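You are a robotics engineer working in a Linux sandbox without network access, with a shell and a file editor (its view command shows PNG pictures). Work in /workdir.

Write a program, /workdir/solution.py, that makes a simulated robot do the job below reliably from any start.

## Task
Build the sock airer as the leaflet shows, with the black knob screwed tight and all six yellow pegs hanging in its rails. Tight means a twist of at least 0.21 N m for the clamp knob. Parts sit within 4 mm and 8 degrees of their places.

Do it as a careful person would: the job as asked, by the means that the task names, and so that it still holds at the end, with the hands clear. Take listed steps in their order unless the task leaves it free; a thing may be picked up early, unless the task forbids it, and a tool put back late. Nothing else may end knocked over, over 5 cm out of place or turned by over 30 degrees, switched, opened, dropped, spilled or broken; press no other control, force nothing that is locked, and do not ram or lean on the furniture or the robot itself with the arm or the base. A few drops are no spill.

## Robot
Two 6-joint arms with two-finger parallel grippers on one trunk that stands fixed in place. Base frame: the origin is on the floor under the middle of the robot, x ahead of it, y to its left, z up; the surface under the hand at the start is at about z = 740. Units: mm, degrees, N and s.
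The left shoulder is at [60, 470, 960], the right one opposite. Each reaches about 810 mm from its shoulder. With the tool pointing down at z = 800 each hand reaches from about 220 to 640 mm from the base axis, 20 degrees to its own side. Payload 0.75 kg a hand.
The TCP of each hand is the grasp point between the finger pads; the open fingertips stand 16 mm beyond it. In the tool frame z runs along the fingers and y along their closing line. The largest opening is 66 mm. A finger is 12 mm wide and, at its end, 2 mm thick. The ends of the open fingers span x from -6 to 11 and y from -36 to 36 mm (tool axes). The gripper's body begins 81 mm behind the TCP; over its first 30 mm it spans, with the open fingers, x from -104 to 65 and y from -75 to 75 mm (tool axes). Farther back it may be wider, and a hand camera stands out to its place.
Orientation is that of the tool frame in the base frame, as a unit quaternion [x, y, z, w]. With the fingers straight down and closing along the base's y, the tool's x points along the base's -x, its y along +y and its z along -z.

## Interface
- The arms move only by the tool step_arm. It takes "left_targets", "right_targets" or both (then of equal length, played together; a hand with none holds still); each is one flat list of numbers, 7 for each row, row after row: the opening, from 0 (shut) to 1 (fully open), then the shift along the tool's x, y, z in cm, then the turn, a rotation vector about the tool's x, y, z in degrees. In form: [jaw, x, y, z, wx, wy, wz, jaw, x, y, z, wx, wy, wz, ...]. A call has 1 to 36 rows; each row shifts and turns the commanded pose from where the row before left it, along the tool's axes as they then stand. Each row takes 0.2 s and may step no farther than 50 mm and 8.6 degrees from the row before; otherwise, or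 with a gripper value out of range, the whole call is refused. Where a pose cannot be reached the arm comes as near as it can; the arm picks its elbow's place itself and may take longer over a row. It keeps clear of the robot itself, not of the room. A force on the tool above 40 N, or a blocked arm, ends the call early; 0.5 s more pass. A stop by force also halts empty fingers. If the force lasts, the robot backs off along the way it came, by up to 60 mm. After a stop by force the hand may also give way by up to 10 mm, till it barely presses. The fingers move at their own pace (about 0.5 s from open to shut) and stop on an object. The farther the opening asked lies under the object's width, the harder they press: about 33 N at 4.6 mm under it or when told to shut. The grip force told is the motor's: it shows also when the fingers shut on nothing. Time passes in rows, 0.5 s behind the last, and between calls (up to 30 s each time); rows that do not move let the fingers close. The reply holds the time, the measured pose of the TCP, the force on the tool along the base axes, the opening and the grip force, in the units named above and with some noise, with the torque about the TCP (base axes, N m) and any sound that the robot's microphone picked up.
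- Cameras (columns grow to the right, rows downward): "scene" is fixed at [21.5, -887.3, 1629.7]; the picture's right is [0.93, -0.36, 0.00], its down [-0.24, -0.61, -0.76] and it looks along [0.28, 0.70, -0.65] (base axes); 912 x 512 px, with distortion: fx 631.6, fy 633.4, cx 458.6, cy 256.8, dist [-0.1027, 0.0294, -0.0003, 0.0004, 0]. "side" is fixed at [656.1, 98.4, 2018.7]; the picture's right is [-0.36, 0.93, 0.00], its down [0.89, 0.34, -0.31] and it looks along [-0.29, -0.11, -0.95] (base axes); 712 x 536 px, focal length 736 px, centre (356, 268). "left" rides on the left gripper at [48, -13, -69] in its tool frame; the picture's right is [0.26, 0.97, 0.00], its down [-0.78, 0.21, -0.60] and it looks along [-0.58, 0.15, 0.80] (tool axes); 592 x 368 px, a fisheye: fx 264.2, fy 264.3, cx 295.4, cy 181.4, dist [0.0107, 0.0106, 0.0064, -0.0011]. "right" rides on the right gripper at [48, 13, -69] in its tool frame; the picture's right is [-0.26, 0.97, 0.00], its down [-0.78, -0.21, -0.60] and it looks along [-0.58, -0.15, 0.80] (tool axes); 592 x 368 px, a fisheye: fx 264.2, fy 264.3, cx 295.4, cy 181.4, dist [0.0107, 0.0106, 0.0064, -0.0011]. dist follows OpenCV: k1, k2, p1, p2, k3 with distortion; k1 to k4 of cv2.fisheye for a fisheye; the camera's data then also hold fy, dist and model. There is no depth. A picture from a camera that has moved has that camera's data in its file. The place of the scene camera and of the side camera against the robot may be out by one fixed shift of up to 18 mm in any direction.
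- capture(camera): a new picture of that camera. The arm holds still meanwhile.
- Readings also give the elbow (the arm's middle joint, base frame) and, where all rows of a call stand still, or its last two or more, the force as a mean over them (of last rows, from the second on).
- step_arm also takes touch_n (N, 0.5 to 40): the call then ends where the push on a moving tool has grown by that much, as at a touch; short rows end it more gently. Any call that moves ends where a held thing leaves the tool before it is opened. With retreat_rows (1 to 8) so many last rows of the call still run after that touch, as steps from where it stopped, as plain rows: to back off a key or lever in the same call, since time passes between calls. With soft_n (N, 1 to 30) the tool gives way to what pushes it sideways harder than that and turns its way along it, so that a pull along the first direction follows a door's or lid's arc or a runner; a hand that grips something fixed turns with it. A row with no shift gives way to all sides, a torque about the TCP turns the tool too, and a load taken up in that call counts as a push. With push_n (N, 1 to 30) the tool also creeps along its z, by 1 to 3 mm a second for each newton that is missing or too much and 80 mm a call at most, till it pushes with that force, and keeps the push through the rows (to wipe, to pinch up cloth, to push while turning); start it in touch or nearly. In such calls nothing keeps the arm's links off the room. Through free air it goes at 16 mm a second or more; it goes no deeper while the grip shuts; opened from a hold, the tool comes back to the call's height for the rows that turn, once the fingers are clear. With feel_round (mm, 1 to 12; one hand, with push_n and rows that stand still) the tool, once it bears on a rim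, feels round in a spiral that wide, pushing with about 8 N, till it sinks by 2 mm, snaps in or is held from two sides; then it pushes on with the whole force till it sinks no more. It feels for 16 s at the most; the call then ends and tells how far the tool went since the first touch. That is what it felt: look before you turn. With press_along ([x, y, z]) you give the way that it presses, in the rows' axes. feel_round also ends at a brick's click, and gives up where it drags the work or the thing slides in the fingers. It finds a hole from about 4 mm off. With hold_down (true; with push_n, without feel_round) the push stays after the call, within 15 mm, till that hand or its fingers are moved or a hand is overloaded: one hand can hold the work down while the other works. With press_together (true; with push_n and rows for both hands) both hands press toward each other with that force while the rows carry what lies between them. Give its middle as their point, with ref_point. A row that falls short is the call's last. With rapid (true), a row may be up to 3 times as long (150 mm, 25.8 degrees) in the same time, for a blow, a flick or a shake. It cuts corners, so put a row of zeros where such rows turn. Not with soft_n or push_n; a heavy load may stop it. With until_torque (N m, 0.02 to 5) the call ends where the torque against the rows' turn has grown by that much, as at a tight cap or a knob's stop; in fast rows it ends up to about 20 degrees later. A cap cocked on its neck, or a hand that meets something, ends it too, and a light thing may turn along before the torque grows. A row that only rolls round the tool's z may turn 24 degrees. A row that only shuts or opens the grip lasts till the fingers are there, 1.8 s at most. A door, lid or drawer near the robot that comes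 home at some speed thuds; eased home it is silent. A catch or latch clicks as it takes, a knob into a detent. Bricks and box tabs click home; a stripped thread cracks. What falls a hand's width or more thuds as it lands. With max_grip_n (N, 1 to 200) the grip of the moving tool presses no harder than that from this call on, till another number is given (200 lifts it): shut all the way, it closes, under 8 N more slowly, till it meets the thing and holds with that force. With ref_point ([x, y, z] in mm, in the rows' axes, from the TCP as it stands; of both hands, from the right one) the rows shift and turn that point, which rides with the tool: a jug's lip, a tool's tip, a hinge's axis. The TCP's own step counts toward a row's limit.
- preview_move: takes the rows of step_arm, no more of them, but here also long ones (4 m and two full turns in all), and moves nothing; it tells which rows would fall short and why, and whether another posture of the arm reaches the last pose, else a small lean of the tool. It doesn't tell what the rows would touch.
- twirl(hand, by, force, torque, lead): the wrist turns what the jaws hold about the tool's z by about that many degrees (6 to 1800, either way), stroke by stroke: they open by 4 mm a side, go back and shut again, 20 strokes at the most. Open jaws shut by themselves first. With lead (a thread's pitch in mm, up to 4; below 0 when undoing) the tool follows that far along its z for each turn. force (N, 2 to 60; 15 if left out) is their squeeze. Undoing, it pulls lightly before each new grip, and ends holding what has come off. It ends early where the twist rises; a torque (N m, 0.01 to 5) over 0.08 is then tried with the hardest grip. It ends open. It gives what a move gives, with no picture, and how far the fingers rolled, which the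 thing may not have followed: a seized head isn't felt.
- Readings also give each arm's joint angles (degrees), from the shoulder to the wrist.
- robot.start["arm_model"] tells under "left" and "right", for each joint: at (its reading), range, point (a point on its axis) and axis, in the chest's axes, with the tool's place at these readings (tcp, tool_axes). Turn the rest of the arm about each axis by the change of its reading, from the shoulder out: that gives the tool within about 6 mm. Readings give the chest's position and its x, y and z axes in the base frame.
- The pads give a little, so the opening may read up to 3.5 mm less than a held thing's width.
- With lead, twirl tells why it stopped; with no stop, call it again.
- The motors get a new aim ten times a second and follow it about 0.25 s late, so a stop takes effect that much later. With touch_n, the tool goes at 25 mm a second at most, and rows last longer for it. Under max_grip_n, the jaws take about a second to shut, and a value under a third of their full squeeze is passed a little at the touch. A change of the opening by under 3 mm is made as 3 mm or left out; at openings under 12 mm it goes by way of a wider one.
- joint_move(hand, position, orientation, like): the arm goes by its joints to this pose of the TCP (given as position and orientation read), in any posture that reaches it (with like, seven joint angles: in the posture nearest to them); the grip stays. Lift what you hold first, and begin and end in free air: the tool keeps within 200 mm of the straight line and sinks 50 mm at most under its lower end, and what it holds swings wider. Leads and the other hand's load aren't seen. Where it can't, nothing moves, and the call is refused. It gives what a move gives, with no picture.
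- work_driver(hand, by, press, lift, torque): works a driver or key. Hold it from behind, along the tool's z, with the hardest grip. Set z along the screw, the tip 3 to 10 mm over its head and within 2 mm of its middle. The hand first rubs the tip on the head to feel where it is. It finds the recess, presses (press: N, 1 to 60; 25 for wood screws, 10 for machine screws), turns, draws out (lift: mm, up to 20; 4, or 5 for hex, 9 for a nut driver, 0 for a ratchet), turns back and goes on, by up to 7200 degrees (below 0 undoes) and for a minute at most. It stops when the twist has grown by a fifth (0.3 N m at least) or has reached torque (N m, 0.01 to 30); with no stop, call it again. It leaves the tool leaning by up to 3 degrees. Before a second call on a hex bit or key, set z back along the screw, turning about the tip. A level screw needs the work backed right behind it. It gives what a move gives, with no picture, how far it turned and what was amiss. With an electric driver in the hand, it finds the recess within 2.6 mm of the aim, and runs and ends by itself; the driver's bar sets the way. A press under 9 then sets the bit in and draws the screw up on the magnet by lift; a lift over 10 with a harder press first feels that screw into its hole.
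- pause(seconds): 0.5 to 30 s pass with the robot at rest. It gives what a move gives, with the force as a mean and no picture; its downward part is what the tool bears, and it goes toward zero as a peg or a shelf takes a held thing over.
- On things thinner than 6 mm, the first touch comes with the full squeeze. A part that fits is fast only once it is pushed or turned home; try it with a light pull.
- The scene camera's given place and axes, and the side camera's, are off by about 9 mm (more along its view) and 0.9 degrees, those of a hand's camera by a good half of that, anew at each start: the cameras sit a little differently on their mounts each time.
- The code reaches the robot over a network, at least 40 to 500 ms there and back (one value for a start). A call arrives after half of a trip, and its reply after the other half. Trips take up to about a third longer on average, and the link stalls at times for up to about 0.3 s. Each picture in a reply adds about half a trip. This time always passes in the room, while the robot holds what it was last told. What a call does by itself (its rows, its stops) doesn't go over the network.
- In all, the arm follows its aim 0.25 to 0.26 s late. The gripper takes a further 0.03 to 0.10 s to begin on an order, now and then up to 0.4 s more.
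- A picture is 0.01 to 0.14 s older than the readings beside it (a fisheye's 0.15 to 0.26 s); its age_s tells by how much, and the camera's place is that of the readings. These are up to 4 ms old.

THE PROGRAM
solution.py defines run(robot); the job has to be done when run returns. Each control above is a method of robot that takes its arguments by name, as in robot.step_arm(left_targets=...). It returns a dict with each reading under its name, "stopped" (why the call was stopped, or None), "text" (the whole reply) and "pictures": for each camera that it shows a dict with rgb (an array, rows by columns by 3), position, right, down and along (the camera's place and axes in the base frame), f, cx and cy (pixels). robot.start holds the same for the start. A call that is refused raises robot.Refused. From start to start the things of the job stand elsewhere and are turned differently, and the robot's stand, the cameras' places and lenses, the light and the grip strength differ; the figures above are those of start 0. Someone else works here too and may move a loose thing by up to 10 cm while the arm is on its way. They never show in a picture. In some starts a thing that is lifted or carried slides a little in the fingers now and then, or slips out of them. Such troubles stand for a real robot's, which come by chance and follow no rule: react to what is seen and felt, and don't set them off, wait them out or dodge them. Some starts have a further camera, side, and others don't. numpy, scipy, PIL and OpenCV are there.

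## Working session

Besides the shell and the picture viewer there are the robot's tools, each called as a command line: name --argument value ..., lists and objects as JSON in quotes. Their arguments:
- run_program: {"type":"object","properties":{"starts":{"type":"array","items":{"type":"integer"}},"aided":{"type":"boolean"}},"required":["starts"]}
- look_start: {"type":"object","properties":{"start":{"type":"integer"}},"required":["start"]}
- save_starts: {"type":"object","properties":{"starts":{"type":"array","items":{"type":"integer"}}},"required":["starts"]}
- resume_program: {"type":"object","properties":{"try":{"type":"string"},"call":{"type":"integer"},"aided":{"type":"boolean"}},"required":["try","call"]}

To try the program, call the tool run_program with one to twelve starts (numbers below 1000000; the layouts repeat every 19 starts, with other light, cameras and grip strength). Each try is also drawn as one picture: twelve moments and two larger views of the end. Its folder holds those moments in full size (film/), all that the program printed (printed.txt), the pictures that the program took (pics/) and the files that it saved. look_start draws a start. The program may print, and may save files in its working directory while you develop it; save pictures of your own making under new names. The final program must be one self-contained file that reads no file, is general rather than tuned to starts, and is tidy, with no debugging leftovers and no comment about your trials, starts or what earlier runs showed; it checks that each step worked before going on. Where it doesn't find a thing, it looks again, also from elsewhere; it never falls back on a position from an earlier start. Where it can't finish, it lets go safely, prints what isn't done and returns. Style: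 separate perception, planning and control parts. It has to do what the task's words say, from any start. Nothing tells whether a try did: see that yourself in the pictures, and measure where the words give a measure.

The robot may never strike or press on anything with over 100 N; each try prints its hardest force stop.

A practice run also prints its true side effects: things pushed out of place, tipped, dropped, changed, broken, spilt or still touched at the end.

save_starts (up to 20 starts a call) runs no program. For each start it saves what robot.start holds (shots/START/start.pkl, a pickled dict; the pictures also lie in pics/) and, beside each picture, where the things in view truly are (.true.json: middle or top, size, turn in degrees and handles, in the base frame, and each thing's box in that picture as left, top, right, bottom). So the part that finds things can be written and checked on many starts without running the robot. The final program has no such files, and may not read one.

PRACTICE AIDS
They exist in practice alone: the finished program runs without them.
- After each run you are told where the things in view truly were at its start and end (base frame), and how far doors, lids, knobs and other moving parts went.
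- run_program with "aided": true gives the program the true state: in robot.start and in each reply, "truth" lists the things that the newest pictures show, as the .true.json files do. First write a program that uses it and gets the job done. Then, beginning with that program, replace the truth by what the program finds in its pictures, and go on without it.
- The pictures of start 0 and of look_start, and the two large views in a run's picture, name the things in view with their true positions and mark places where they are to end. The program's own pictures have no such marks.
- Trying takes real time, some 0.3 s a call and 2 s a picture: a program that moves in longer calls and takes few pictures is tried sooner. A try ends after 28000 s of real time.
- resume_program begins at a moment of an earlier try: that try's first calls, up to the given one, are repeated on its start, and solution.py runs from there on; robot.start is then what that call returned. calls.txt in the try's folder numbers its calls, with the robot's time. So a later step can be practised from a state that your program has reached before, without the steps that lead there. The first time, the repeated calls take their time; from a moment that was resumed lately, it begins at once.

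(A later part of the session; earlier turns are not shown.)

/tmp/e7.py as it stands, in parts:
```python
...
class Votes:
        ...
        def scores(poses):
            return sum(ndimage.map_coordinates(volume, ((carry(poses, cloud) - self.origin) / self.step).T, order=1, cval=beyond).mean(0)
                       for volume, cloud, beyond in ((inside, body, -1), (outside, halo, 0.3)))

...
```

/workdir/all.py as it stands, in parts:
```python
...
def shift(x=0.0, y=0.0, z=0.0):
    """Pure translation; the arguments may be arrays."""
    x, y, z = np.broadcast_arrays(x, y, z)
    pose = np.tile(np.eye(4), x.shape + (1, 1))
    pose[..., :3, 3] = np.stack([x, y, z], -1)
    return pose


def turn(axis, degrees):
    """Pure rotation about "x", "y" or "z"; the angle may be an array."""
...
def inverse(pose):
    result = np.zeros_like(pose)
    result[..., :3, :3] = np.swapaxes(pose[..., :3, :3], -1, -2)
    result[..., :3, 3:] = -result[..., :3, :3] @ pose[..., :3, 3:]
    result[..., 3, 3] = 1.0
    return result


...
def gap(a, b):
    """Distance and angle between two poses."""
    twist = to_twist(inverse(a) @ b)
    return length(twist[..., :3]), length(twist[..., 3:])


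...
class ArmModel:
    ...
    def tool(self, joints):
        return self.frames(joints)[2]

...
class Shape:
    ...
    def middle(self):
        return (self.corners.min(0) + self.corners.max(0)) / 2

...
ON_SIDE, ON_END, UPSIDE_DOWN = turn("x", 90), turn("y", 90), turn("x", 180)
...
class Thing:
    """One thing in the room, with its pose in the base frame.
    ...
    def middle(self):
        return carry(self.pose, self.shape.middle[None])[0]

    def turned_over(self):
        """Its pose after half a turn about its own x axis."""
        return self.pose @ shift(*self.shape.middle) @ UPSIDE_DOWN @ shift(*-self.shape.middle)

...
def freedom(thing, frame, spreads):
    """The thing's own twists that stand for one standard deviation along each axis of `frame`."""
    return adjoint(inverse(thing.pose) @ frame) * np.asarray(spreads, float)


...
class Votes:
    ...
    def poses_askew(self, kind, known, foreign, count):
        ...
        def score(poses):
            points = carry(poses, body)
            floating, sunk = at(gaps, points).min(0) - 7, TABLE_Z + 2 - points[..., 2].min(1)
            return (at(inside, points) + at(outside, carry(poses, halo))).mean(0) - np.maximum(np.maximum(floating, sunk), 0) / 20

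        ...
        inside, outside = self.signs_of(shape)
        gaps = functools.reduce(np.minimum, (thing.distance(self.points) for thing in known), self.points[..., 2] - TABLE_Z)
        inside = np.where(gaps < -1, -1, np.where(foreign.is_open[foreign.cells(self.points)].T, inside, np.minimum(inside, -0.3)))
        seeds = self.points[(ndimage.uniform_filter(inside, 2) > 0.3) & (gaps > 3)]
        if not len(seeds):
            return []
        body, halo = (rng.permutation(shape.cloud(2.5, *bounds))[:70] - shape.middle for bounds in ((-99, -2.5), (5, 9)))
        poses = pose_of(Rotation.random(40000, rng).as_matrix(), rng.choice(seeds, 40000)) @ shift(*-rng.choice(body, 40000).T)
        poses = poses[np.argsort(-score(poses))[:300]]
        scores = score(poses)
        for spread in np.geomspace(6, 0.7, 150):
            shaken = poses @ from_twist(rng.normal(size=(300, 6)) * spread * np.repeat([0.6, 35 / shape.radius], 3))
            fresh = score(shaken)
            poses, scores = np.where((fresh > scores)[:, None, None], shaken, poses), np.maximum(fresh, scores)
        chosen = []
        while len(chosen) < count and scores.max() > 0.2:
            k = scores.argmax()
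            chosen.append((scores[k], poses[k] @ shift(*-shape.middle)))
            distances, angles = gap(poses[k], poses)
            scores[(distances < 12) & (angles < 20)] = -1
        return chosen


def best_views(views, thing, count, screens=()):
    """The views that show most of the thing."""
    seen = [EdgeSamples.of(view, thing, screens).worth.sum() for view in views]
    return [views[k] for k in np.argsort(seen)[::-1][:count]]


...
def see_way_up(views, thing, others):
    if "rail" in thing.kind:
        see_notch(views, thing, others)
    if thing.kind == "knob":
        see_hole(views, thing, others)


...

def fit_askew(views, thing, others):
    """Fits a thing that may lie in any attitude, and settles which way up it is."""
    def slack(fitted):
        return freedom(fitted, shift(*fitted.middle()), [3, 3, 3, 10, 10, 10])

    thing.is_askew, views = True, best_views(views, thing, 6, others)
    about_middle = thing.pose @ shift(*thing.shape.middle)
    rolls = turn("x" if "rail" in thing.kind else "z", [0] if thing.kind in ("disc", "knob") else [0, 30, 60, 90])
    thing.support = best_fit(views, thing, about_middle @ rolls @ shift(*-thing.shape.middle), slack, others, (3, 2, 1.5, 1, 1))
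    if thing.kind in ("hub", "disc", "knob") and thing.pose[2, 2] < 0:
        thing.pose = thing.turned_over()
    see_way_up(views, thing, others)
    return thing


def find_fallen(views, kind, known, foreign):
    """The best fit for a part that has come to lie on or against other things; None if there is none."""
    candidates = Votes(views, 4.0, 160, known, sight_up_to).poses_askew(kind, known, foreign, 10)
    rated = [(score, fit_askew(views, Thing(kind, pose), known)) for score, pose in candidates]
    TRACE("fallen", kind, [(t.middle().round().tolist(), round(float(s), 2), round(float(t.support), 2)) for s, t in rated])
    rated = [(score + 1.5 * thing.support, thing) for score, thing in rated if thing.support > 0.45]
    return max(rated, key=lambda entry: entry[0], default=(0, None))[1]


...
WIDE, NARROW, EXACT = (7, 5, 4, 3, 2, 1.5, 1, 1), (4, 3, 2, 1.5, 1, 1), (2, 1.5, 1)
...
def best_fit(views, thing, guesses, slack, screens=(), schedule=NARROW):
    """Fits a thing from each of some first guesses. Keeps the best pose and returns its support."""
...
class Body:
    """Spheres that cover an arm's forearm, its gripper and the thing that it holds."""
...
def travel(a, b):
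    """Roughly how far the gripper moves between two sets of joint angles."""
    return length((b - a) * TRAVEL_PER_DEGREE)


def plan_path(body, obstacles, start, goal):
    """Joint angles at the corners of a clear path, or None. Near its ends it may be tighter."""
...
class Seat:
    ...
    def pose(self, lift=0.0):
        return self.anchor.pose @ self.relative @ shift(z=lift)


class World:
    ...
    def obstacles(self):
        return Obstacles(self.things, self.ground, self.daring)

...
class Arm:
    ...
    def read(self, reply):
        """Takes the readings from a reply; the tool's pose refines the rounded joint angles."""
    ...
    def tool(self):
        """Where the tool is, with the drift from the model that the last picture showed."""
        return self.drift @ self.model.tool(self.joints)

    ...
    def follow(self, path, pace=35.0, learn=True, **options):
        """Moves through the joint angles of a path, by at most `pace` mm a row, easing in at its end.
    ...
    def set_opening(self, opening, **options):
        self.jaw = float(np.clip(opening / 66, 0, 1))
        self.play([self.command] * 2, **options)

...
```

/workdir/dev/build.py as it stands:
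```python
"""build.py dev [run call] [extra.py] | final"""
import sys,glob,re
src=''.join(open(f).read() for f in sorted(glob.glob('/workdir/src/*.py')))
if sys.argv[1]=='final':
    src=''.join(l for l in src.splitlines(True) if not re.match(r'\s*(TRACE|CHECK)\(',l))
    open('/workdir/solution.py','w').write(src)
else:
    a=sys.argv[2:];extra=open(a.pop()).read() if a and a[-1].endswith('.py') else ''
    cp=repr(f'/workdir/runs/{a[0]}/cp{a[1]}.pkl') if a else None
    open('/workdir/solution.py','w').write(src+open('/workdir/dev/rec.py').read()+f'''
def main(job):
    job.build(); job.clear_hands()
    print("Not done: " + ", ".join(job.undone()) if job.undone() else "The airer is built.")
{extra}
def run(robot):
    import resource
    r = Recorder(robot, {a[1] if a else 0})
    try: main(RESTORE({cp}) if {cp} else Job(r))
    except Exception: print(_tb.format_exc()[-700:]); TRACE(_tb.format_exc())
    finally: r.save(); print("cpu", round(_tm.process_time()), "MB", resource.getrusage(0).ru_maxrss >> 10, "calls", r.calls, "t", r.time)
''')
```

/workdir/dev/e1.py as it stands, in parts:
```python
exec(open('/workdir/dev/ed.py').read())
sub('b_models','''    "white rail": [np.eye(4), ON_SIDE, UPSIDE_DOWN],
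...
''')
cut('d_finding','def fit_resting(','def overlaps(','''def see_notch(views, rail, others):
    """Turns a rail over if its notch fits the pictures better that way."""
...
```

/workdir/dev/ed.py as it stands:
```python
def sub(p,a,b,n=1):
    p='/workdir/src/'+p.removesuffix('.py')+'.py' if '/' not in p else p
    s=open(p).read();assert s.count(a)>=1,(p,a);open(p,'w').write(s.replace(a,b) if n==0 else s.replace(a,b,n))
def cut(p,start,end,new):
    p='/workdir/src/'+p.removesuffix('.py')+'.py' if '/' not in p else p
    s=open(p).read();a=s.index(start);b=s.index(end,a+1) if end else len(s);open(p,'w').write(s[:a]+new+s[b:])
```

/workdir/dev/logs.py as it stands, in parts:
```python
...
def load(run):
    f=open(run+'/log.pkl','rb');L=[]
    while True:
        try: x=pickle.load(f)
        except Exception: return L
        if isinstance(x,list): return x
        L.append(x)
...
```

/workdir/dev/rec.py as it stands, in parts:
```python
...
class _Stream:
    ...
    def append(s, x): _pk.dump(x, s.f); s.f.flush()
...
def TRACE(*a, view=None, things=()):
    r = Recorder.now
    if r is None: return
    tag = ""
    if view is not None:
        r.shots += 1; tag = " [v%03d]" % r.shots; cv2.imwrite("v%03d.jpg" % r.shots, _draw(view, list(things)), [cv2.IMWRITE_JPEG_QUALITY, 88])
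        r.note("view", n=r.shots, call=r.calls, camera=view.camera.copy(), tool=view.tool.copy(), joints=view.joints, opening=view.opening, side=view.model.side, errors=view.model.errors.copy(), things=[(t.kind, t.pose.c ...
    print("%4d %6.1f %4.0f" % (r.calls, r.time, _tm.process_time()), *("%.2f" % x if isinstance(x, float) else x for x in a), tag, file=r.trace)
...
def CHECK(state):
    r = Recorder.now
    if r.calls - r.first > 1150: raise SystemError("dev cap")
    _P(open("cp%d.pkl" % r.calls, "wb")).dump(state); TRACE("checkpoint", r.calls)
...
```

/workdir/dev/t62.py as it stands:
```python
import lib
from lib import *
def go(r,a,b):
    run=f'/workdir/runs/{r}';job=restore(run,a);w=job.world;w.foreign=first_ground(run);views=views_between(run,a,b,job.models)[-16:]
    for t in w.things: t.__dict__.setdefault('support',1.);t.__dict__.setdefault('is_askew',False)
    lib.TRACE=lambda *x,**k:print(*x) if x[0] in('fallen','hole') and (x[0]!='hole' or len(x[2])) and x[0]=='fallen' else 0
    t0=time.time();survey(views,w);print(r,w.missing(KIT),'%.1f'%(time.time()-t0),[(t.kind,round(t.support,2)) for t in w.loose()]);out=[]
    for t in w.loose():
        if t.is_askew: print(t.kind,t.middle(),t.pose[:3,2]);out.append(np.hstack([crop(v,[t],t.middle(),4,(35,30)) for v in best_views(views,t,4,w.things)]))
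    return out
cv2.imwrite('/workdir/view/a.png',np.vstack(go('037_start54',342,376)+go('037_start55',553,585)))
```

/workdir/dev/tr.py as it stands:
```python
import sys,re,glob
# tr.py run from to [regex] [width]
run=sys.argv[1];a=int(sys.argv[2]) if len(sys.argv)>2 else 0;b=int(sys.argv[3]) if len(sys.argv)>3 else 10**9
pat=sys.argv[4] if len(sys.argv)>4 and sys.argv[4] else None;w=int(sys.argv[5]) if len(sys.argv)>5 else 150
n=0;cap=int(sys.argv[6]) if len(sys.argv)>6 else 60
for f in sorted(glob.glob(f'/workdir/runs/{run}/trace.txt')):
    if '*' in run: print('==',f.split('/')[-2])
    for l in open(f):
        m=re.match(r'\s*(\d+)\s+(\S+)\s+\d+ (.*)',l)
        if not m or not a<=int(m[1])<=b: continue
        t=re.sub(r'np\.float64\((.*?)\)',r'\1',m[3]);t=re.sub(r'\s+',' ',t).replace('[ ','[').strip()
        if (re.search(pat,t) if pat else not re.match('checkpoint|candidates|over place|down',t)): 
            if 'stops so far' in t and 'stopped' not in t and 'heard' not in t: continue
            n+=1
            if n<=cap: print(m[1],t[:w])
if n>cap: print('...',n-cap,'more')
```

```bash
cd /workdir; export OMP_NUM_THREADS=1; cat > /tmp/e13.py <<'E'
exec(open('/workdir/dev/ed.py').read())
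sub('d_finding','''        poses = poses[np.argsort(-score(poses))[:300]]
''','''        poses = poses[np.argsort(-score(poses))]
        poses = poses[np.sort(np.unique(poses[:, :3, 3] // 6, axis=0, return_index=True)[1])[:400]]
''')
sub('d_finding','size=(300, 6)','size=(len(poses), 6)')
sub('d_finding','''            distances, angles = gap(poses[k], poses)
            scores[(distances < 12) & (angles < 20)] = -1
''','''            distances, angles = gap(poses[k], poses)
            scores[(distances < 12) & ((angles < 20) | (kind == "knob"))] = -1
''')
cut('d_finding','def fit_askew','def find_fallen','''def fit_askew(views, thing, others):
    """Fits a thing that may lie in any attitude, and settles which way up it is."""
    def slack(fitted):
        return freedom(fitted, shift(*fitted.middle()), [3, 3, 3, 10, 10, 10])

    thing.is_askew, views, to_middle = True, best_views(views, thing, 6, others), shift(*thing.shape.middle)
    if thing.kind == "knob":
        attitudes = shift(*thing.middle()) @ np.array([np.eye(4), *turn("z", np.arange(0, 180, 30)) @ ON_SIDE])
    else:
        attitudes = thing.pose @ to_middle @ turn("x" if "rail" in thing.kind else "z", [0, 30, 60, 90])
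    thing.support = best_fit(views, thing, attitudes @ inverse(to_middle), slack, others, NARROW)
    if thing.kind in ("hub", "disc", "knob") and thing.pose[2, 2] < 0:
        thing.pose = thing.turned_over()
    see_way_up(views, thing, others)
    return thing


''')
E
python /tmp/e13.py; cd dev; sed -i "s/^    t0=time.time();survey/    w.things=[t for t in w.things if t.kind!='post' or t in w.tower.values()]\n    t0=time.time();survey/; s/\[(t.kind,round(t.support,2)) for t in w.loose()\]/''/" t62.py; python t62.py
```

```text
fallen knob [([371.0, -140.0, 792.0], 0.97, 0.71), ([372.0, -96.0, 766.0], 0.93, 0.33), ([377.0, -64.0, 761.0], 0.91, 0.3), ([373.0, -54.0, 768.0], 0.89, 0.21), ([376.0, -85.0, 766.0], 0.87, 0.3), ([433.0, -274.0, 777.0], 0.84, 0.34), ([364.0, -53.0, 772.0], 0.84, 0.22), ([362.0, -122.0, 766.0], 0.77, 0.33), ([365.0, -140.0, 790.0], 0.77, 0.42), ([381.0, -126.0, 786.0], 0.75, 0.4)]
037_start54 [] 56.9 
knob [ 370.83 -140.2   791.75] [ 0.63 -0.77  0.04]
fallen knob [([379.0, -1.0, 765.0], 0.89, 0.35), ([362.0, -9.0, 767.0], 0.88, 0.31), ([380.0, -75.0, 762.0], 0.84, 0.38), ([387.0, -29.0, 767.0], 0.82, 0.52), ([386.0, -42.0, 763.0], 0.81, 0.39), ([387.0, -27.0, 771.0], 0.8, 0.64), ([387.0, -28.0, 771.0], 0.77, 0.6), ([373.0, -22.0, 782.0], 0.72, 0.35), ([359.0, -29.0, 790.0], 0.67, 0.39), ([383.0, -58.0, 762.0], 0.67, 0.42)]
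037_start55 [] 54.0 
knob [386.61 -26.91 771.29] [0.43 0.9  0.04]
```

```bash
cd /workdir; export OMP_NUM_THREADS=1; cat > dev/exDrop.py <<'E'
_travel_to = travel_to
_DROPS = {}
def travel_to(arm, world, joints):
    if not _DROPS:
        rng = _DROPS["rng"] = np.random.default_rng(int(abs(arm.robot.start["left_position"][0] * 10 + arm.robot.start["right_position"][1] * 1000)))
        _DROPS["left"] = {str(k): (int(rng.integers(0, 6)) if k == "peg" else 0) for k in rng.choice(["post", "hub", "white rail", "red rail", "disc", "knob"], 3, replace=False).tolist() + ["peg"]}
        TRACE("DROPS", _DROPS["left"])
    if arm.load and arm.load.kind in _DROPS["left"] and not hasattr(arm.load, "seen"):
        arm.load.seen = True
        _DROPS["left"][arm.load.kind] -= 1
        if _DROPS["left"][arm.load.kind] == -1:
            arm.drift = np.eye(4)
            path = plan_path(Body(arm.model, max(arm.opening, 66 * arm.jaw), arm.load), world.obstacles(), arm.joints, joints)
            passed = np.append(0, np.cumsum(travel(path[:-1], path[1:])))
            at = min(_DROPS["rng"].uniform(10, 260), passed[-1] * 0.8)
            arm.follow([*path[1:][passed[1:] < at], np.array([np.interp(at, passed, c) for c in path.T])], 22, learn=False)
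            TRACE("INJECT", arm.load.kind, Thing(arm.load.kind, arm.tool() @ arm.load.pose).middle())
            load, arm.load = arm.load, None
            arm.set_opening(min(arm.grasp.width + 10, 66)); arm.load = load; arm.set_opening(0)
    return _travel_to(arm, world, joints)
E
sed -i 's/r.calls - r.first > 1150/r.calls - r.first > 1400/' dev/rec.py; python dev/build.py dev dev/exDrop.py; python -c "import solution"
```

```text
(no output)
```

run_program --starts '[61,63,64,65,66,69,72,75]' --aided true

```text
start 61: the program ran to its end; ended at 1921 s after 543 calls; force stops 0; side effects: none; picture: runs/039_start61/film.png
truly, at the start (base frame, mm): airer base middle [485.0, -42.0, 765.0], turned -80.0 degrees; airer post middle [465.0, -331.0, 847.0], turned -111.0 degrees; square hub middle [520.0, -223.0, 746.0], turned -104.0 degrees; white rail middle [413.0, 140.0, 749.0], turned -4.0 degrees; red rail middle [522.0, 232.0, 749.0], turned 2.0 degrees; sock peg middle [282.0, -354.0, 773.0], turned 87.0 degrees; sock peg middle [589.0, -284.0, 773.0], turned 137.0 degrees; sock peg middle [286.0, -276.0, 773.0], turned -87.0 degrees; sock peg middle [323.0, -121.0, 773.0], turned -179.0 degrees; sock peg middle [337.0, -429.0, 773.0], turned -112.0 degrees; sock peg middle [346.0, -363.0, 773.0], turned 85.0 degrees; round clamp disc middle [311.0, 43.0, 745.0], turned 89.0 degrees; clamp knob middle [361.0, -55.0, 751.0], turned 44.0 degrees; peg block middle [355.0, -245.0, 758.0], turned -90.0 degrees; post block middle [465.0, -331.0, 760.0], turned -111.0 degrees; roller cover middle [410.0, -465.0, 793.0], turned 90.0 degrees
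truly, at the end (base frame, mm): airer base middle [318.0, -73.0, 765.0], turned -106.0 degrees; airer post middle [421.0, -188.0, 841.0], turned -64.0 degrees; square hub middle [520.0, -223.0, 746.0], turned -104.0 degrees; white rail middle [413.0, 140.0, 749.0], turned -4.0 degrees; red rail middle [522.0, 232.0, 749.0], turned 2.0 degrees; sock peg middle [282.0, -354.0, 773.0], turned 87.0 degrees; sock peg middle [589.0, -284.0, 773.0], turned 137.0 degrees; sock peg middle [286.0, -276.0, 773.0], turned -87.0 degrees; sock peg middle [562.0, -391.0, 773.0], turned 71.0 degrees; sock peg middle [337.0, -429.0, 773.0], turned -112.0 degrees; sock peg middle [346.0, -363.0, 773.0], turned 85.0 degrees; round clamp disc middle [647.0, -498.0, 745.0], turned 15.0 degrees; clamp knob middle [587.0, -456.0, 751.0], turned -43.0 degrees; roller cover middle [410.0, -465.0, 793.0], turned 90.0 degrees; spool middle [380.0, -560.0, 781.0], turned 90.0 degrees; roller handle middle [490.0, -550.0, 831.0], turned -90.0 degrees
truly, parts that move: door lever turns from 0 (shut) to 40 (open) degrees: -0 at the start, -0 to -0 on the way, -0 at the end
Trouble: the base is not to be seen
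Trouble: the base is not to be seen
Trouble: the disc has slipped out of the fingers
Trouble: the post has slipped out of the fingers
Trouble: the post is not to be seen
Trouble: the post is not to be seen
Trouble: the post is not to be seen
Trouble: the post is not to be seen
Trouble: the post is not to be seen
Trouble: the post is not to be seen
Not done: post, hub, white rail, red rail, disc, knob, tightening, peg, peg, peg, peg, peg, peg
cpu 999 MB 582 calls 543 t 1921.0

start 63: the program ran to its end; ended at 453 s after 145 calls; force stops 0; side effects: none; picture: runs/039_start63/film.png
truly, at the start (base frame, mm): airer base middle [482.0, 1.0, 765.0], turned 89.0 degrees; airer post middle [545.0, -265.0, 847.0], turned -109.0 degrees; square hub middle [574.0, -164.0, 746.0], turned 109.0 degrees; white rail middle [447.0, 167.0, 749.0], turned -14.0 degrees; red rail middle [464.0, 301.0, 749.0], turned 170.0 degrees; sock peg middle [472.0, -336.0, 773.0], turned -8.0 degrees; sock peg middle [588.0, 48.0, 773.0], turned -74.0 degrees; sock peg middle [705.0, -259.0, 773.0], turned -5.0 degrees; sock peg middle [465.0, -298.0, 773.0], turned 70.0 degrees; sock peg middle [400.0, -343.0, 773.0], turned 15.0 degrees; sock peg middle [484.0, -152.0, 773.0], turned -28.0 degrees; round clamp disc middle [354.0, 35.0, 745.0], turned -20.0 degrees; clamp knob middle [352.0, -90.0, 751.0], turned 97.0 degrees; peg block middle [405.0, -195.0, 758.0], turned -90.0 degrees; roller cover middle [460.0, -415.0, 793.0], turned 90.0 degrees; post block middle [545.0, -265.0, 760.0], turned -109.0 degrees
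truly, at the end (base frame, mm): airer base middle [482.0, 1.0, 765.0], turned 89.0 degrees; airer post middle [545.0, -265.0, 847.0], turned -109.0 degrees; square hub middle [574.0, -164.0, 746.0], turned 109.0 degrees; white rail middle [447.0, 167.0, 749.0], turned -14.0 degrees; red rail middle [464.0, 301.0, 749.0], turned 170.0 degrees; sock peg middle [472.0, -336.0, 773.0], turned -8.0 degrees; sock peg middle [588.0, 48.0, 773.0], turned -74.0 degrees; sock peg middle [705.0, -259.0, 773.0], turned -5.0 degrees; sock peg middle [465.0, -298.0, 773.0], turned 70.0 degrees; sock peg middle [400.0, -343.0, 773.0], turned 15.0 degrees; sock peg middle [484.0, -152.0, 773.0], turned -28.0 degrees; round clamp disc middle [648.0, -374.0, 745.0], turned -77.0 degrees; clamp knob middle [361.0, -97.0, 756.0], turned 104.0 degrees; spool middle [430.0, -510.0, 781.0], turned 90.0 degrees; roller cover middle [460.0, -415.0, 793.0], turned 90.0 degrees; end cap middle [380.0, -600.0, 748.0], turned 90.0 degrees
Trouble: the knob has slipped out of the fingers
Trouble: the disc has slipped out of the fingers
Not done: base, post, hub, white rail, red rail, disc, knob, tightening, peg, peg, peg, peg, peg, peg
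cpu 553 MB 301 calls 145 t 452.8

start 64: the program ran to its end; ended at 2111 s after 847 calls; force stops 0; side effects: none; picture: runs/039_start64/film.png
truly, at the start (base frame, mm): airer base middle [461.0, 60.0, 765.0], turned -100.0 degrees; airer post middle [500.0, -205.0, 847.0], turned -90.0 degrees; square hub middle [462.0, -118.0, 746.0], turned 70.0 degrees; white rail middle [412.0, 246.0, 749.0], turned 1.0 degrees; red rail middle [459.0, 178.0, 749.0], turned -1.0 degrees; sock peg middle [301.0, 5.0, 773.0], turned 48.0 degrees; sock peg middle [617.0, -231.0, 773.0], turned -95.0 degrees; sock peg middle [504.0, -285.0, 773.0], turned 179.0 degrees; sock peg middle [380.0, -256.0, 773.0], turned 54.0 degrees; sock peg middle [545.0, -126.0, 773.0], turned 109.0 degrees; sock peg middle [423.0, -192.0, 773.0], turned 134.0 degrees; round clamp disc middle [326.0, 112.0, 745.0], turned 118.0 degrees; clamp knob middle [317.0, 185.0, 751.0], turned 8.0 degrees; peg block middle [355.0, -145.0, 758.0], turned -90.0 degrees; post block middle [500.0, -205.0, 760.0], turned -90.0 degrees; roller cover middle [410.0, -365.0, 793.0], turned 90.0 degrees
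truly, at the end (base frame, mm): airer base middle [317.0, 44.0, 765.0], turned -125.0 degrees; airer post middle [317.0, 44.0, 857.0], turned -35.0 degrees; square hub middle [317.0, 44.0, 912.0], turned -127.0 degrees; white rail middle [317.0, 44.0, 927.0], turned 53.0 degrees; red rail middle [317.0, 44.0, 927.0], turned 143.0 degrees; sock peg middle [250.0, 96.0, 919.0], turned -37.0 degrees; sock peg middle [616.0, -182.0, 748.0], turned -103.0 degrees; sock peg middle [279.0, -5.0, 919.0], turned -127.0 degrees; sock peg middle [250.0, -45.0, 919.0], turned 53.0 degrees; sock peg middle [385.0, 133.0, 919.0], turned 53.0 degrees; sock peg middle [355.0, 94.0, 919.0], turned 53.0 degrees; round clamp disc middle [317.0, 45.0, 941.0], turned 137.0 degrees; clamp knob middle [317.0, 44.0, 957.0], turned -77.0 degrees; spool middle [380.0, -460.0, 781.0], turned 90.0 degrees; roller cover middle [410.0, -365.0, 793.0], turned 90.0 degrees; roller handle middle [490.0, -450.0, 831.0], turned -90.0 degrees
truly, parts that move: light switch rocker turns from -7 (shut) to 7 (open) degrees: 7 at the start, 7 to 7 on the way, 7 at the end
Trouble: the disc has slipped out of the fingers
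Trouble: the peg has slipped out of the fingers
Trouble: the white rail has slipped out of the fingers
Trouble: the knob has slipped out of the fingers
Trouble: no way to take the peg
Trouble: no way to take the peg
Trouble: no way to take the peg
Trouble: no way to take the peg
Trouble: no way to take the peg
Trouble: no way to take the peg
Not done: peg
cpu 398 MB 576 calls 847 t 2111.3

start 65: the program ran to its end; ended at 1635 s after 503 calls; force stops 0; side effects: none; picture: runs/039_start65/film.png
truly, at the start (base frame, mm): airer base middle [511.0, 30.0, 765.0], turned -85.0 degrees; airer post middle [567.0, -252.0, 847.0], turned -84.0 degrees; square hub middle [560.0, -107.0, 746.0], turned 46.0 degrees; white rail middle [451.0, 277.0, 749.0], turned -11.0 degrees; red rail middle [515.0, 181.0, 749.0], turned -171.0 degrees; sock peg middle [400.0, -316.0, 773.0], turned -161.0 degrees; sock peg middle [382.0, 200.0, 773.0], turned -38.0 degrees; sock peg middle [476.0, -167.0, 773.0], turned 136.0 degrees; sock peg middle [351.0, -74.0, 773.0], turned -16.0 degrees; sock peg middle [456.0, -264.0, 773.0], turned -26.0 degrees; sock peg middle [493.0, -76.0, 773.0], turned 102.0 degrees; round clamp disc middle [353.0, 108.0, 745.0], turned 83.0 degrees; clamp knob middle [359.0, 27.0, 751.0], turned -122.0 degrees; peg block middle [383.0, -157.0, 758.0], turned -98.0 degrees; leaflet middle [737.0, 50.0, 873.0], turned -90.0 degrees; roller cover middle [460.0, -365.0, 793.0], turned 90.0 degrees
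truly, at the end (base frame, mm): airer base middle [376.0, 49.0, 765.0], turned -119.0 degrees; airer post middle [365.0, -59.0, 781.0], turned -44.0 degrees; square hub middle [560.0, -107.0, 746.0], turned 46.0 degrees; white rail middle [451.0, 277.0, 749.0], turned -11.0 degrees; red rail middle [515.0, 181.0, 749.0], turned -171.0 degrees; sock peg middle [562.0, 33.0, 773.0], turned -60.0 degrees; sock peg middle [354.0, 229.0, 773.0], turned -118.0 degrees; sock peg middle [476.0, -167.0, 773.0], turned 136.0 degrees; sock peg middle [366.0, 361.0, 773.0], turned 81.0 degrees; sock peg middle [336.0, 186.0, 773.0], turned -16.0 degrees; sock peg middle [493.0, -76.0, 773.0], turned 102.0 degrees; round clamp disc middle [550.0, 349.0, 745.0], turned -143.0 degrees; clamp knob middle [438.0, 362.0, 751.0], turned 120.0 degrees; spool middle [430.0, -460.0, 781.0], turned 90.0 degrees; roller cover middle [460.0, -365.0, 793.0], turned 90.0 degrees; end cap middle [380.0, -550.0, 748.0], turned 90.0 degrees
Trouble: the peg has slipped out of the fingers
Trouble: the post has slipped out of the fingers
Trouble: the post is not to be seen
Trouble: the post is not to be seen
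Trouble: the post is not to be seen
Trouble: the post is not to be seen
Trouble: the post is not to be seen
Trouble: the post is not to be seen
Not done: post, hub, white rail, red rail, disc, knob, tightening, peg, peg, peg, peg, peg, peg
cpu 697 MB 597 calls 503 t 1634.8

start 66: the program ran to its end; ended at 2112 s after 774 calls; force stops 0; side effects: none; picture: runs/039_start66/film.png
truly, at the start (base frame, mm): airer base middle [433.0, 49.0, 765.0], turned -99.0 degrees; airer post middle [475.0, -223.0, 847.0], turned -83.0 degrees; square hub middle [484.0, -81.0, 746.0], turned -74.0 degrees; white rail middle [360.0, 294.0, 749.0], turned -35.0 degrees; red rail middle [363.0, 159.0, 749.0], turned 1.0 degrees; sock peg middle [355.0, -286.0, 773.0], turned -166.0 degrees; sock peg middle [569.0, -288.0, 773.0], turned 167.0 degrees; sock peg middle [317.0, 116.0, 773.0], turned 173.0 degrees; sock peg middle [397.0, -186.0, 773.0], turned 36.0 degrees; sock peg middle [370.0, -248.0, 773.0], turned 12.0 degrees; sock peg middle [417.0, -141.0, 773.0], turned 169.0 degrees; round clamp disc middle [304.0, -27.0, 745.0], turned -175.0 degrees; clamp knob middle [393.0, -85.0, 751.0], turned 119.0 degrees; roller cover middle [360.0, -365.0, 793.0], turned 90.0 degrees; peg block middle [305.0, -145.0, 758.0], turned -90.0 degrees; post block middle [475.0, -223.0, 760.0], turned -83.0 degrees
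truly, at the end (base frame, mm): airer base middle [279.0, 13.0, 765.0], turned -104.0 degrees; airer post middle [279.0, 13.0, 857.0], turned -104.0 degrees; square hub middle [279.0, 13.0, 912.0], turned -16.0 degrees; white rail middle [279.0, 13.0, 927.0], turned 164.0 degrees; red rail middle [279.0, 13.0, 927.0], turned 74.0 degrees; sock peg middle [219.0, 30.0, 919.0], turned -16.0 degrees; sock peg middle [339.0, -4.0, 919.0], turned 164.0 degrees; sock peg middle [320.0, -10.0, 764.0], turned 155.0 degrees; sock peg middle [256.0, -69.0, 919.0], turned 74.0 degrees; sock peg middle [171.0, 44.0, 919.0], turned 165.0 degrees; sock peg middle [302.0, 95.0, 919.0], turned -104.0 degrees; round clamp disc middle [278.0, 13.0, 941.0], turned 98.0 degrees; clamp knob middle [279.0, 13.0, 957.0], turned 57.0 degrees; spool middle [330.0, -460.0, 781.0], turned 90.0 degrees; roller handle middle [440.0, -450.0, 831.0], turned -90.0 degrees; roller cover middle [360.0, -365.0, 793.0], turned 90.0 degrees
truly, parts that move: light switch rocker turns from -7 (shut) to 7 (open) degrees: 7 at the start, 7 to 7 on the way, 7 at the end
Trouble: the disc has slipped out of the fingers
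Trouble: the peg has slipped out of the fingers
Trouble: the red rail has slipped out of the fingers
Trouble: the knob has slipped out of the fingers
Trouble: no way to take the peg
Trouble: no way to take the peg
Trouble: no way to take the peg
Trouble: no way to take the peg
Trouble: no way to take the peg
Trouble: no way to take the peg
Not done: peg
cpu 476 MB 578 calls 774 t 2111.5

start 69: the program ran to its end; ended at 2211 s after 892 calls; force stops 0; side effects: none; picture: runs/039_start69/film.png
truly, at the start (base frame, mm): airer base middle [475.0, 20.0, 765.0], turned 3.0 degrees; airer post middle [464.0, -225.0, 847.0], turned -86.0 degrees; square hub middle [495.0, -95.0, 746.0], turned -86.0 degrees; white rail middle [412.0, 237.0, 749.0], turned 7.0 degrees; red rail middle [440.0, 180.0, 749.0], turned 1.0 degrees; sock peg middle [357.0, 54.0, 773.0], turned -136.0 degrees; sock peg middle [436.0, -87.0, 773.0], turned -159.0 degrees; sock peg middle [665.0, -257.0, 773.0], turned -78.0 degrees; sock peg middle [517.0, 124.0, 773.0], turned -113.0 degrees; sock peg middle [477.0, -332.0, 773.0], turned -155.0 degrees; sock peg middle [555.0, -85.0, 773.0], turned -173.0 degrees; round clamp disc middle [368.0, 333.0, 745.0], turned -145.0 degrees; clamp knob middle [303.0, 96.0, 751.0], turned -79.0 degrees; peg block middle [355.0, -145.0, 758.0], turned -90.0 degrees; post block middle [464.0, -225.0, 760.0], turned -86.0 degrees; leaflet middle [684.0, 21.0, 873.0], turned -91.0 degrees
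truly, at the end (base frame, mm): airer base middle [315.0, 47.0, 765.0], turned -39.0 degrees; airer post middle [315.0, 47.0, 857.0], turned -128.0 degrees; square hub middle [315.0, 47.0, 912.0], turned 50.0 degrees; white rail middle [315.0, 47.0, 927.0], turned -130.0 degrees; red rail middle [315.0, 47.0, 927.0], turned 140.0 degrees; sock peg middle [356.0, 95.0, 919.0], turned 50.0 degrees; sock peg middle [242.0, -38.0, 919.0], turned -130.0 degrees; sock peg middle [388.0, 132.0, 919.0], turned -130.0 degrees; sock peg middle [381.0, -8.0, 919.0], turned -40.0 degrees; sock peg middle [251.0, 102.0, 919.0], turned 140.0 degrees; sock peg middle [275.0, 0.0, 919.0], turned -130.0 degrees; round clamp disc middle [315.0, 47.0, 941.0], turned 39.0 degrees; clamp knob middle [315.0, 47.0, 957.0], turned -81.0 degrees; spool middle [380.0, -460.0, 781.0], turned 90.0 degrees; roller cover middle [410.0, -365.0, 793.0], turned 90.0 degrees; roller handle middle [490.0, -450.0, 831.0], turned -90.0 degrees
truly, parts that move: light switch rocker turns from -7 (shut) to 7 (open) degrees: 7 at the start, 7 to 7 on the way, 7 at the end
Trouble: the knob has slipped out of the fingers
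Trouble: the white rail has slipped out of the fingers
Trouble: the peg has slipped out of the fingers
Trouble: the red rail has slipped out of the fingers
The airer is built.
cpu 466 MB 566 calls 892 t 2211.3

start 72: the program ran to its end; ended at 1896 s after 755 calls; force stops 0; side effects: none; picture: runs/039_start72/film.png
truly, at the start (base frame, mm): airer base middle [496.0, -45.0, 765.0], turned -90.0 degrees; airer post middle [618.0, -320.0, 847.0], turned -79.0 degrees; square hub middle [520.0, -220.0, 746.0], turned 145.0 degrees; white rail middle [490.0, 150.0, 749.0], turned 1.0 degrees; red rail middle [539.0, 245.0, 749.0], turned 5.0 degrees; sock peg middle [377.0, -372.0, 773.0], turned 144.0 degrees; sock peg middle [372.0, -128.0, 773.0], turned 130.0 degrees; sock peg middle [603.0, -116.0, 773.0], turned 48.0 degrees; sock peg middle [562.0, -155.0, 773.0], turned 93.0 degrees; sock peg middle [495.0, -345.0, 773.0], turned -149.0 degrees; sock peg middle [453.0, -387.0, 773.0], turned -121.0 degrees; round clamp disc middle [573.0, 84.0, 745.0], turned -114.0 degrees; clamp knob middle [358.0, -33.0, 751.0], turned -61.0 degrees; peg block middle [405.0, -245.0, 758.0], turned -90.0 degrees; roller cover middle [460.0, -465.0, 793.0], turned 90.0 degrees; post block middle [618.0, -320.0, 760.0], turned -79.0 degrees
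truly, at the end (base frame, mm): airer base middle [369.0, -92.0, 765.0], turned -108.0 degrees; airer post middle [369.0, -92.0, 857.0], turned -18.0 degrees; square hub middle [369.0, -92.0, 912.0], turned 162.0 degrees; white rail middle [369.0, -92.0, 927.0], turned 162.0 degrees; red rail middle [369.0, -92.0, 927.0], turned 72.0 degrees; sock peg middle [428.0, -112.0, 919.0], turned -18.0 degrees; sock peg middle [342.0, -172.0, 919.0], turned 72.0 degrees; sock peg middle [475.0, -127.0, 919.0], turned -18.0 degrees; sock peg middle [395.0, -11.0, 919.0], turned 72.0 degrees; sock peg middle [310.0, -72.0, 919.0], turned -19.0 degrees; sock peg middle [263.0, -57.0, 919.0], turned -18.0 degrees; round clamp disc middle [369.0, -92.0, 941.0], turned -132.0 degrees; clamp knob middle [369.0, -92.0, 957.0], turned 77.0 degrees; roller cover middle [460.0, -465.0, 793.0], turned 90.0 degrees; spool middle [430.0, -560.0, 781.0], turned 90.0 degrees; roller handle middle [540.0, -550.0, 831.0], turned -90.0 degrees
truly, parts that move: door lever turns from 0 (shut) to 40 (open) degrees: -0 at the start, -0 to -0 on the way, -0 at the end
Trouble: the knob has slipped out of the fingers
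Trouble: the peg has slipped out of the fingers
Trouble: the post has slid in the fingers
Trouble: the red rail has slipped out of the fingers
The airer is built.
cpu 280 MB 313 calls 755 t 1896.2

start 75: the program ran to its end; ended at 2018 s after 766 calls; force stops 0; side effects: none; picture: runs/039_start75/film.png
truly, at the start (base frame, mm): airer base middle [474.0, -18.0, 765.0], turned -75.0 degrees; airer post middle [502.0, -286.0, 847.0], turned -118.0 degrees; square hub middle [478.0, -174.0, 746.0], turned 3.0 degrees; white rail middle [459.0, 146.0, 749.0], turned -3.0 degrees; red rail middle [380.0, 237.0, 749.0], turned 25.0 degrees; sock peg middle [291.0, 103.0, 773.0], turned 167.0 degrees; sock peg middle [512.0, -403.0, 773.0], turned 2.0 degrees; sock peg middle [463.0, -408.0, 773.0], turned 179.0 degrees; sock peg middle [423.0, -248.0, 773.0], turned 8.0 degrees; sock peg middle [336.0, -145.0, 773.0], turned -8.0 degrees; sock peg middle [350.0, -380.0, 773.0], turned 83.0 degrees; round clamp disc middle [332.0, 6.0, 745.0], turned -29.0 degrees; clamp knob middle [329.0, -67.0, 751.0], turned 75.0 degrees; peg block middle [355.0, -245.0, 758.0], turned -90.0 degrees; roller cover middle [410.0, -465.0, 793.0], turned 90.0 degrees; post block middle [502.0, -286.0, 760.0], turned -118.0 degrees
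truly, at the end (base frame, mm): airer base middle [317.0, -56.0, 765.0], turned -31.0 degrees; airer post middle [318.0, -56.0, 857.0], turned -122.0 degrees; square hub middle [317.0, -56.0, 912.0], turned -35.0 degrees; white rail middle [317.0, -56.0, 927.0], turned -35.0 degrees; red rail middle [317.0, -56.0, 927.0], turned 55.0 degrees; sock peg middle [226.0, 8.0, 919.0], turned -35.0 degrees; sock peg middle [269.0, -126.0, 919.0], turned 56.0 degrees; sock peg middle [409.0, -120.0, 919.0], turned 145.0 degrees; sock peg middle [366.0, 14.0, 919.0], turned 56.0 degrees; sock peg middle [267.0, -21.0, 919.0], turned 147.0 degrees; sock peg middle [368.0, -91.0, 919.0], turned 145.0 degrees; round clamp disc middle [317.0, -56.0, 941.0], turned -20.0 degrees; clamp knob middle [318.0, -56.0, 957.0], turned -175.0 degrees; roller cover middle [410.0, -465.0, 793.0], turned 90.0 degrees; spool middle [380.0, -560.0, 781.0], turned 90.0 degrees; roller handle middle [490.0, -550.0, 831.0], turned -90.0 degrees
truly, parts that move: light switch rocker turns from -7 (shut) to 7 (open) degrees: 7 at the start, 7 to 7 on the way, 7 at the end; door lever turns from 0 (shut) to 40 (open) degrees: -0 at the start, -0 to -0 on the way, -0 at the end
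Trouble: the hub has slipped out of the fingers
Trouble: the white rail has slipped out of the fingers
Trouble: the red rail has slipped out of the fingers
Trouble: the peg has slipped out of the fingers
Trouble: no way to take the peg
The airer is built.
cpu 292 MB 579 calls 766 t 2017.8
```

```bash
cd /workdir; python dev/tr.py 039_start61 0 120 'candidates (base|hub|disc)|stock|TROUBLE|fallen' 230 14; echo; python dev/tr.py 039_start63 100 146 'stock|TROUBLE|fallen|INJECT|site|relay|free|slide|RETHINK' 330 16
```

```text
37 candidates base [([487.0, -36.0], 1.36, 0.28), ([469.0, -47.0], 1.12, 0.16), ([469.0, -16.0], 0.96, 0.12), ([654.0, 143.0], 0.96, 0.15)]
37 candidates hub [([523.0, -224.0], 2.06, 0.59)]
37 candidates disc [([313.0, 49.0], 2.16, 0.62)]
37 candidates base [([486.0, -36.0], 1.43, 0.31), ([469.0, -46.0], 1.14, 0.18), ([469.0, -16.0], 1.02, 0.14), ([450.0, -32.0], 0.91, 0.11)]
37 candidates hub [([521.0, -220.0], 2.33, 0.77)]
37 candidates disc [([311.0, 47.0], 2.33, 0.73)]
37 candidates base [([486.0, -36.0], 1.43, 0.31), ([469.0, -46.0], 1.14, 0.18), ([469.0, -16.0], 1.02, 0.14), ([450.0, -32.0], 0.91, 0.11)]
37 stock [] ['base'] [('hub', [521.0, -220.0, 746.0], 76, 1.0), ('disc', [311.0, 47.0, 745.0], 7, 1.0), ('red rail', [523.0, 237.0, 749.0], -178, 1.0), ('white rail', [414.0, 144.0, 749.0], 176, 1.0), ('post', [466.0, -329.0, 847.0],
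48 candidates base [([486.0, -37.0], 1.44, 0.31), ([469.0, -46.0], 1.15, 0.18), ([469.0, -16.0], 1.02, 0.13), ([630.0, 119.0], 0.97, 0.14)]
48 candidates base [([486.0, -37.0], 1.44, 0.31), ([469.0, -46.0], 1.15, 0.18), ([469.0, -16.0], 1.02, 0.13), ([630.0, 119.0], 0.97, 0.14)]
48 stock [] ['base'] [('hub', [522.0, -220.0, 746.0], 77, 1.0), ('disc', [312.0, 47.0, 745.0], 7, 1.0), ('post', [466.0, -329.0, 847.0], 69, 1.0), ('peg', [590.0, -282.0, 772.0], 136, 1.0), ('peg', [337.0, -427.0, 772.0], -25, 1.0), 
48 TROUBLE the base is not to be seen ['step']
84 candidates base [([485.0, -33.0], 1.39, 0.28), ([469.0, -46.0], 1.18, 0.19), ([469.0, -16.0], 1.03, 0.14), ([451.0, -33.0], 0.93, 0.11)]
84 candidates base [([485.0, -33.0], 1.39, 0.28), ([469.0, -46.0], 1.18, 0.19), ([469.0, -16.0], 1.03, 0.14), ([451.0, -33.0], 0.93, 0.11)]
... 5 more

127 stock [] [] [('base', [482.0, 0.0, 766.0], -1, 1.0), ('hub', [574.0, -165.0, 746.0], 19, 1.0), ('red rail', [465.0, 301.0, 749.0], 170, 1.0), ('white rail', [448.0, 167.0, 749.0], 166, 1.0), ('post', [545.0, -266.0, 847.0], 72, 1.0), ('peg', [589.0, 47.0, 772.0], 106, 1.0), ('peg', [484.0, -153.0, 772.0], 153, 1.0), ('peg', [400
127 relay for disc 5 [364.76 51.29] 15.17 right [648. -378.]
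144 relay for knob 6 [360.32 -97.67] inf None None
144 free knob ['peg', 'hub', 'peg', 'post'] [inf inf inf inf]
144 RETHINK there is little room
144 relay for knob 6 [360.32 -97.67] inf None None
144 free knob ['peg', 'hub', 'peg', 'post'] [inf inf inf inf]
144 relay for knob 6 [360.32 -97.67] inf None None
144 free knob ['peg', 'hub', 'peg', 'post'] [inf inf inf inf]
144 RETHINK there is little room
144 relay for knob 6 [360.32 -97.67] inf None None
144 free knob ['peg', 'hub', 'peg', 'post'] [inf inf inf inf]
144 relay for knob 6 [360.32 -97.67] inf None None
144 free knob ['peg', 'hub', 'peg', 'post'] [inf inf inf inf]
144 RETHINK there is little room
144 relay for knob 6 [360.32 -97.67] inf None None
... 756 more
```

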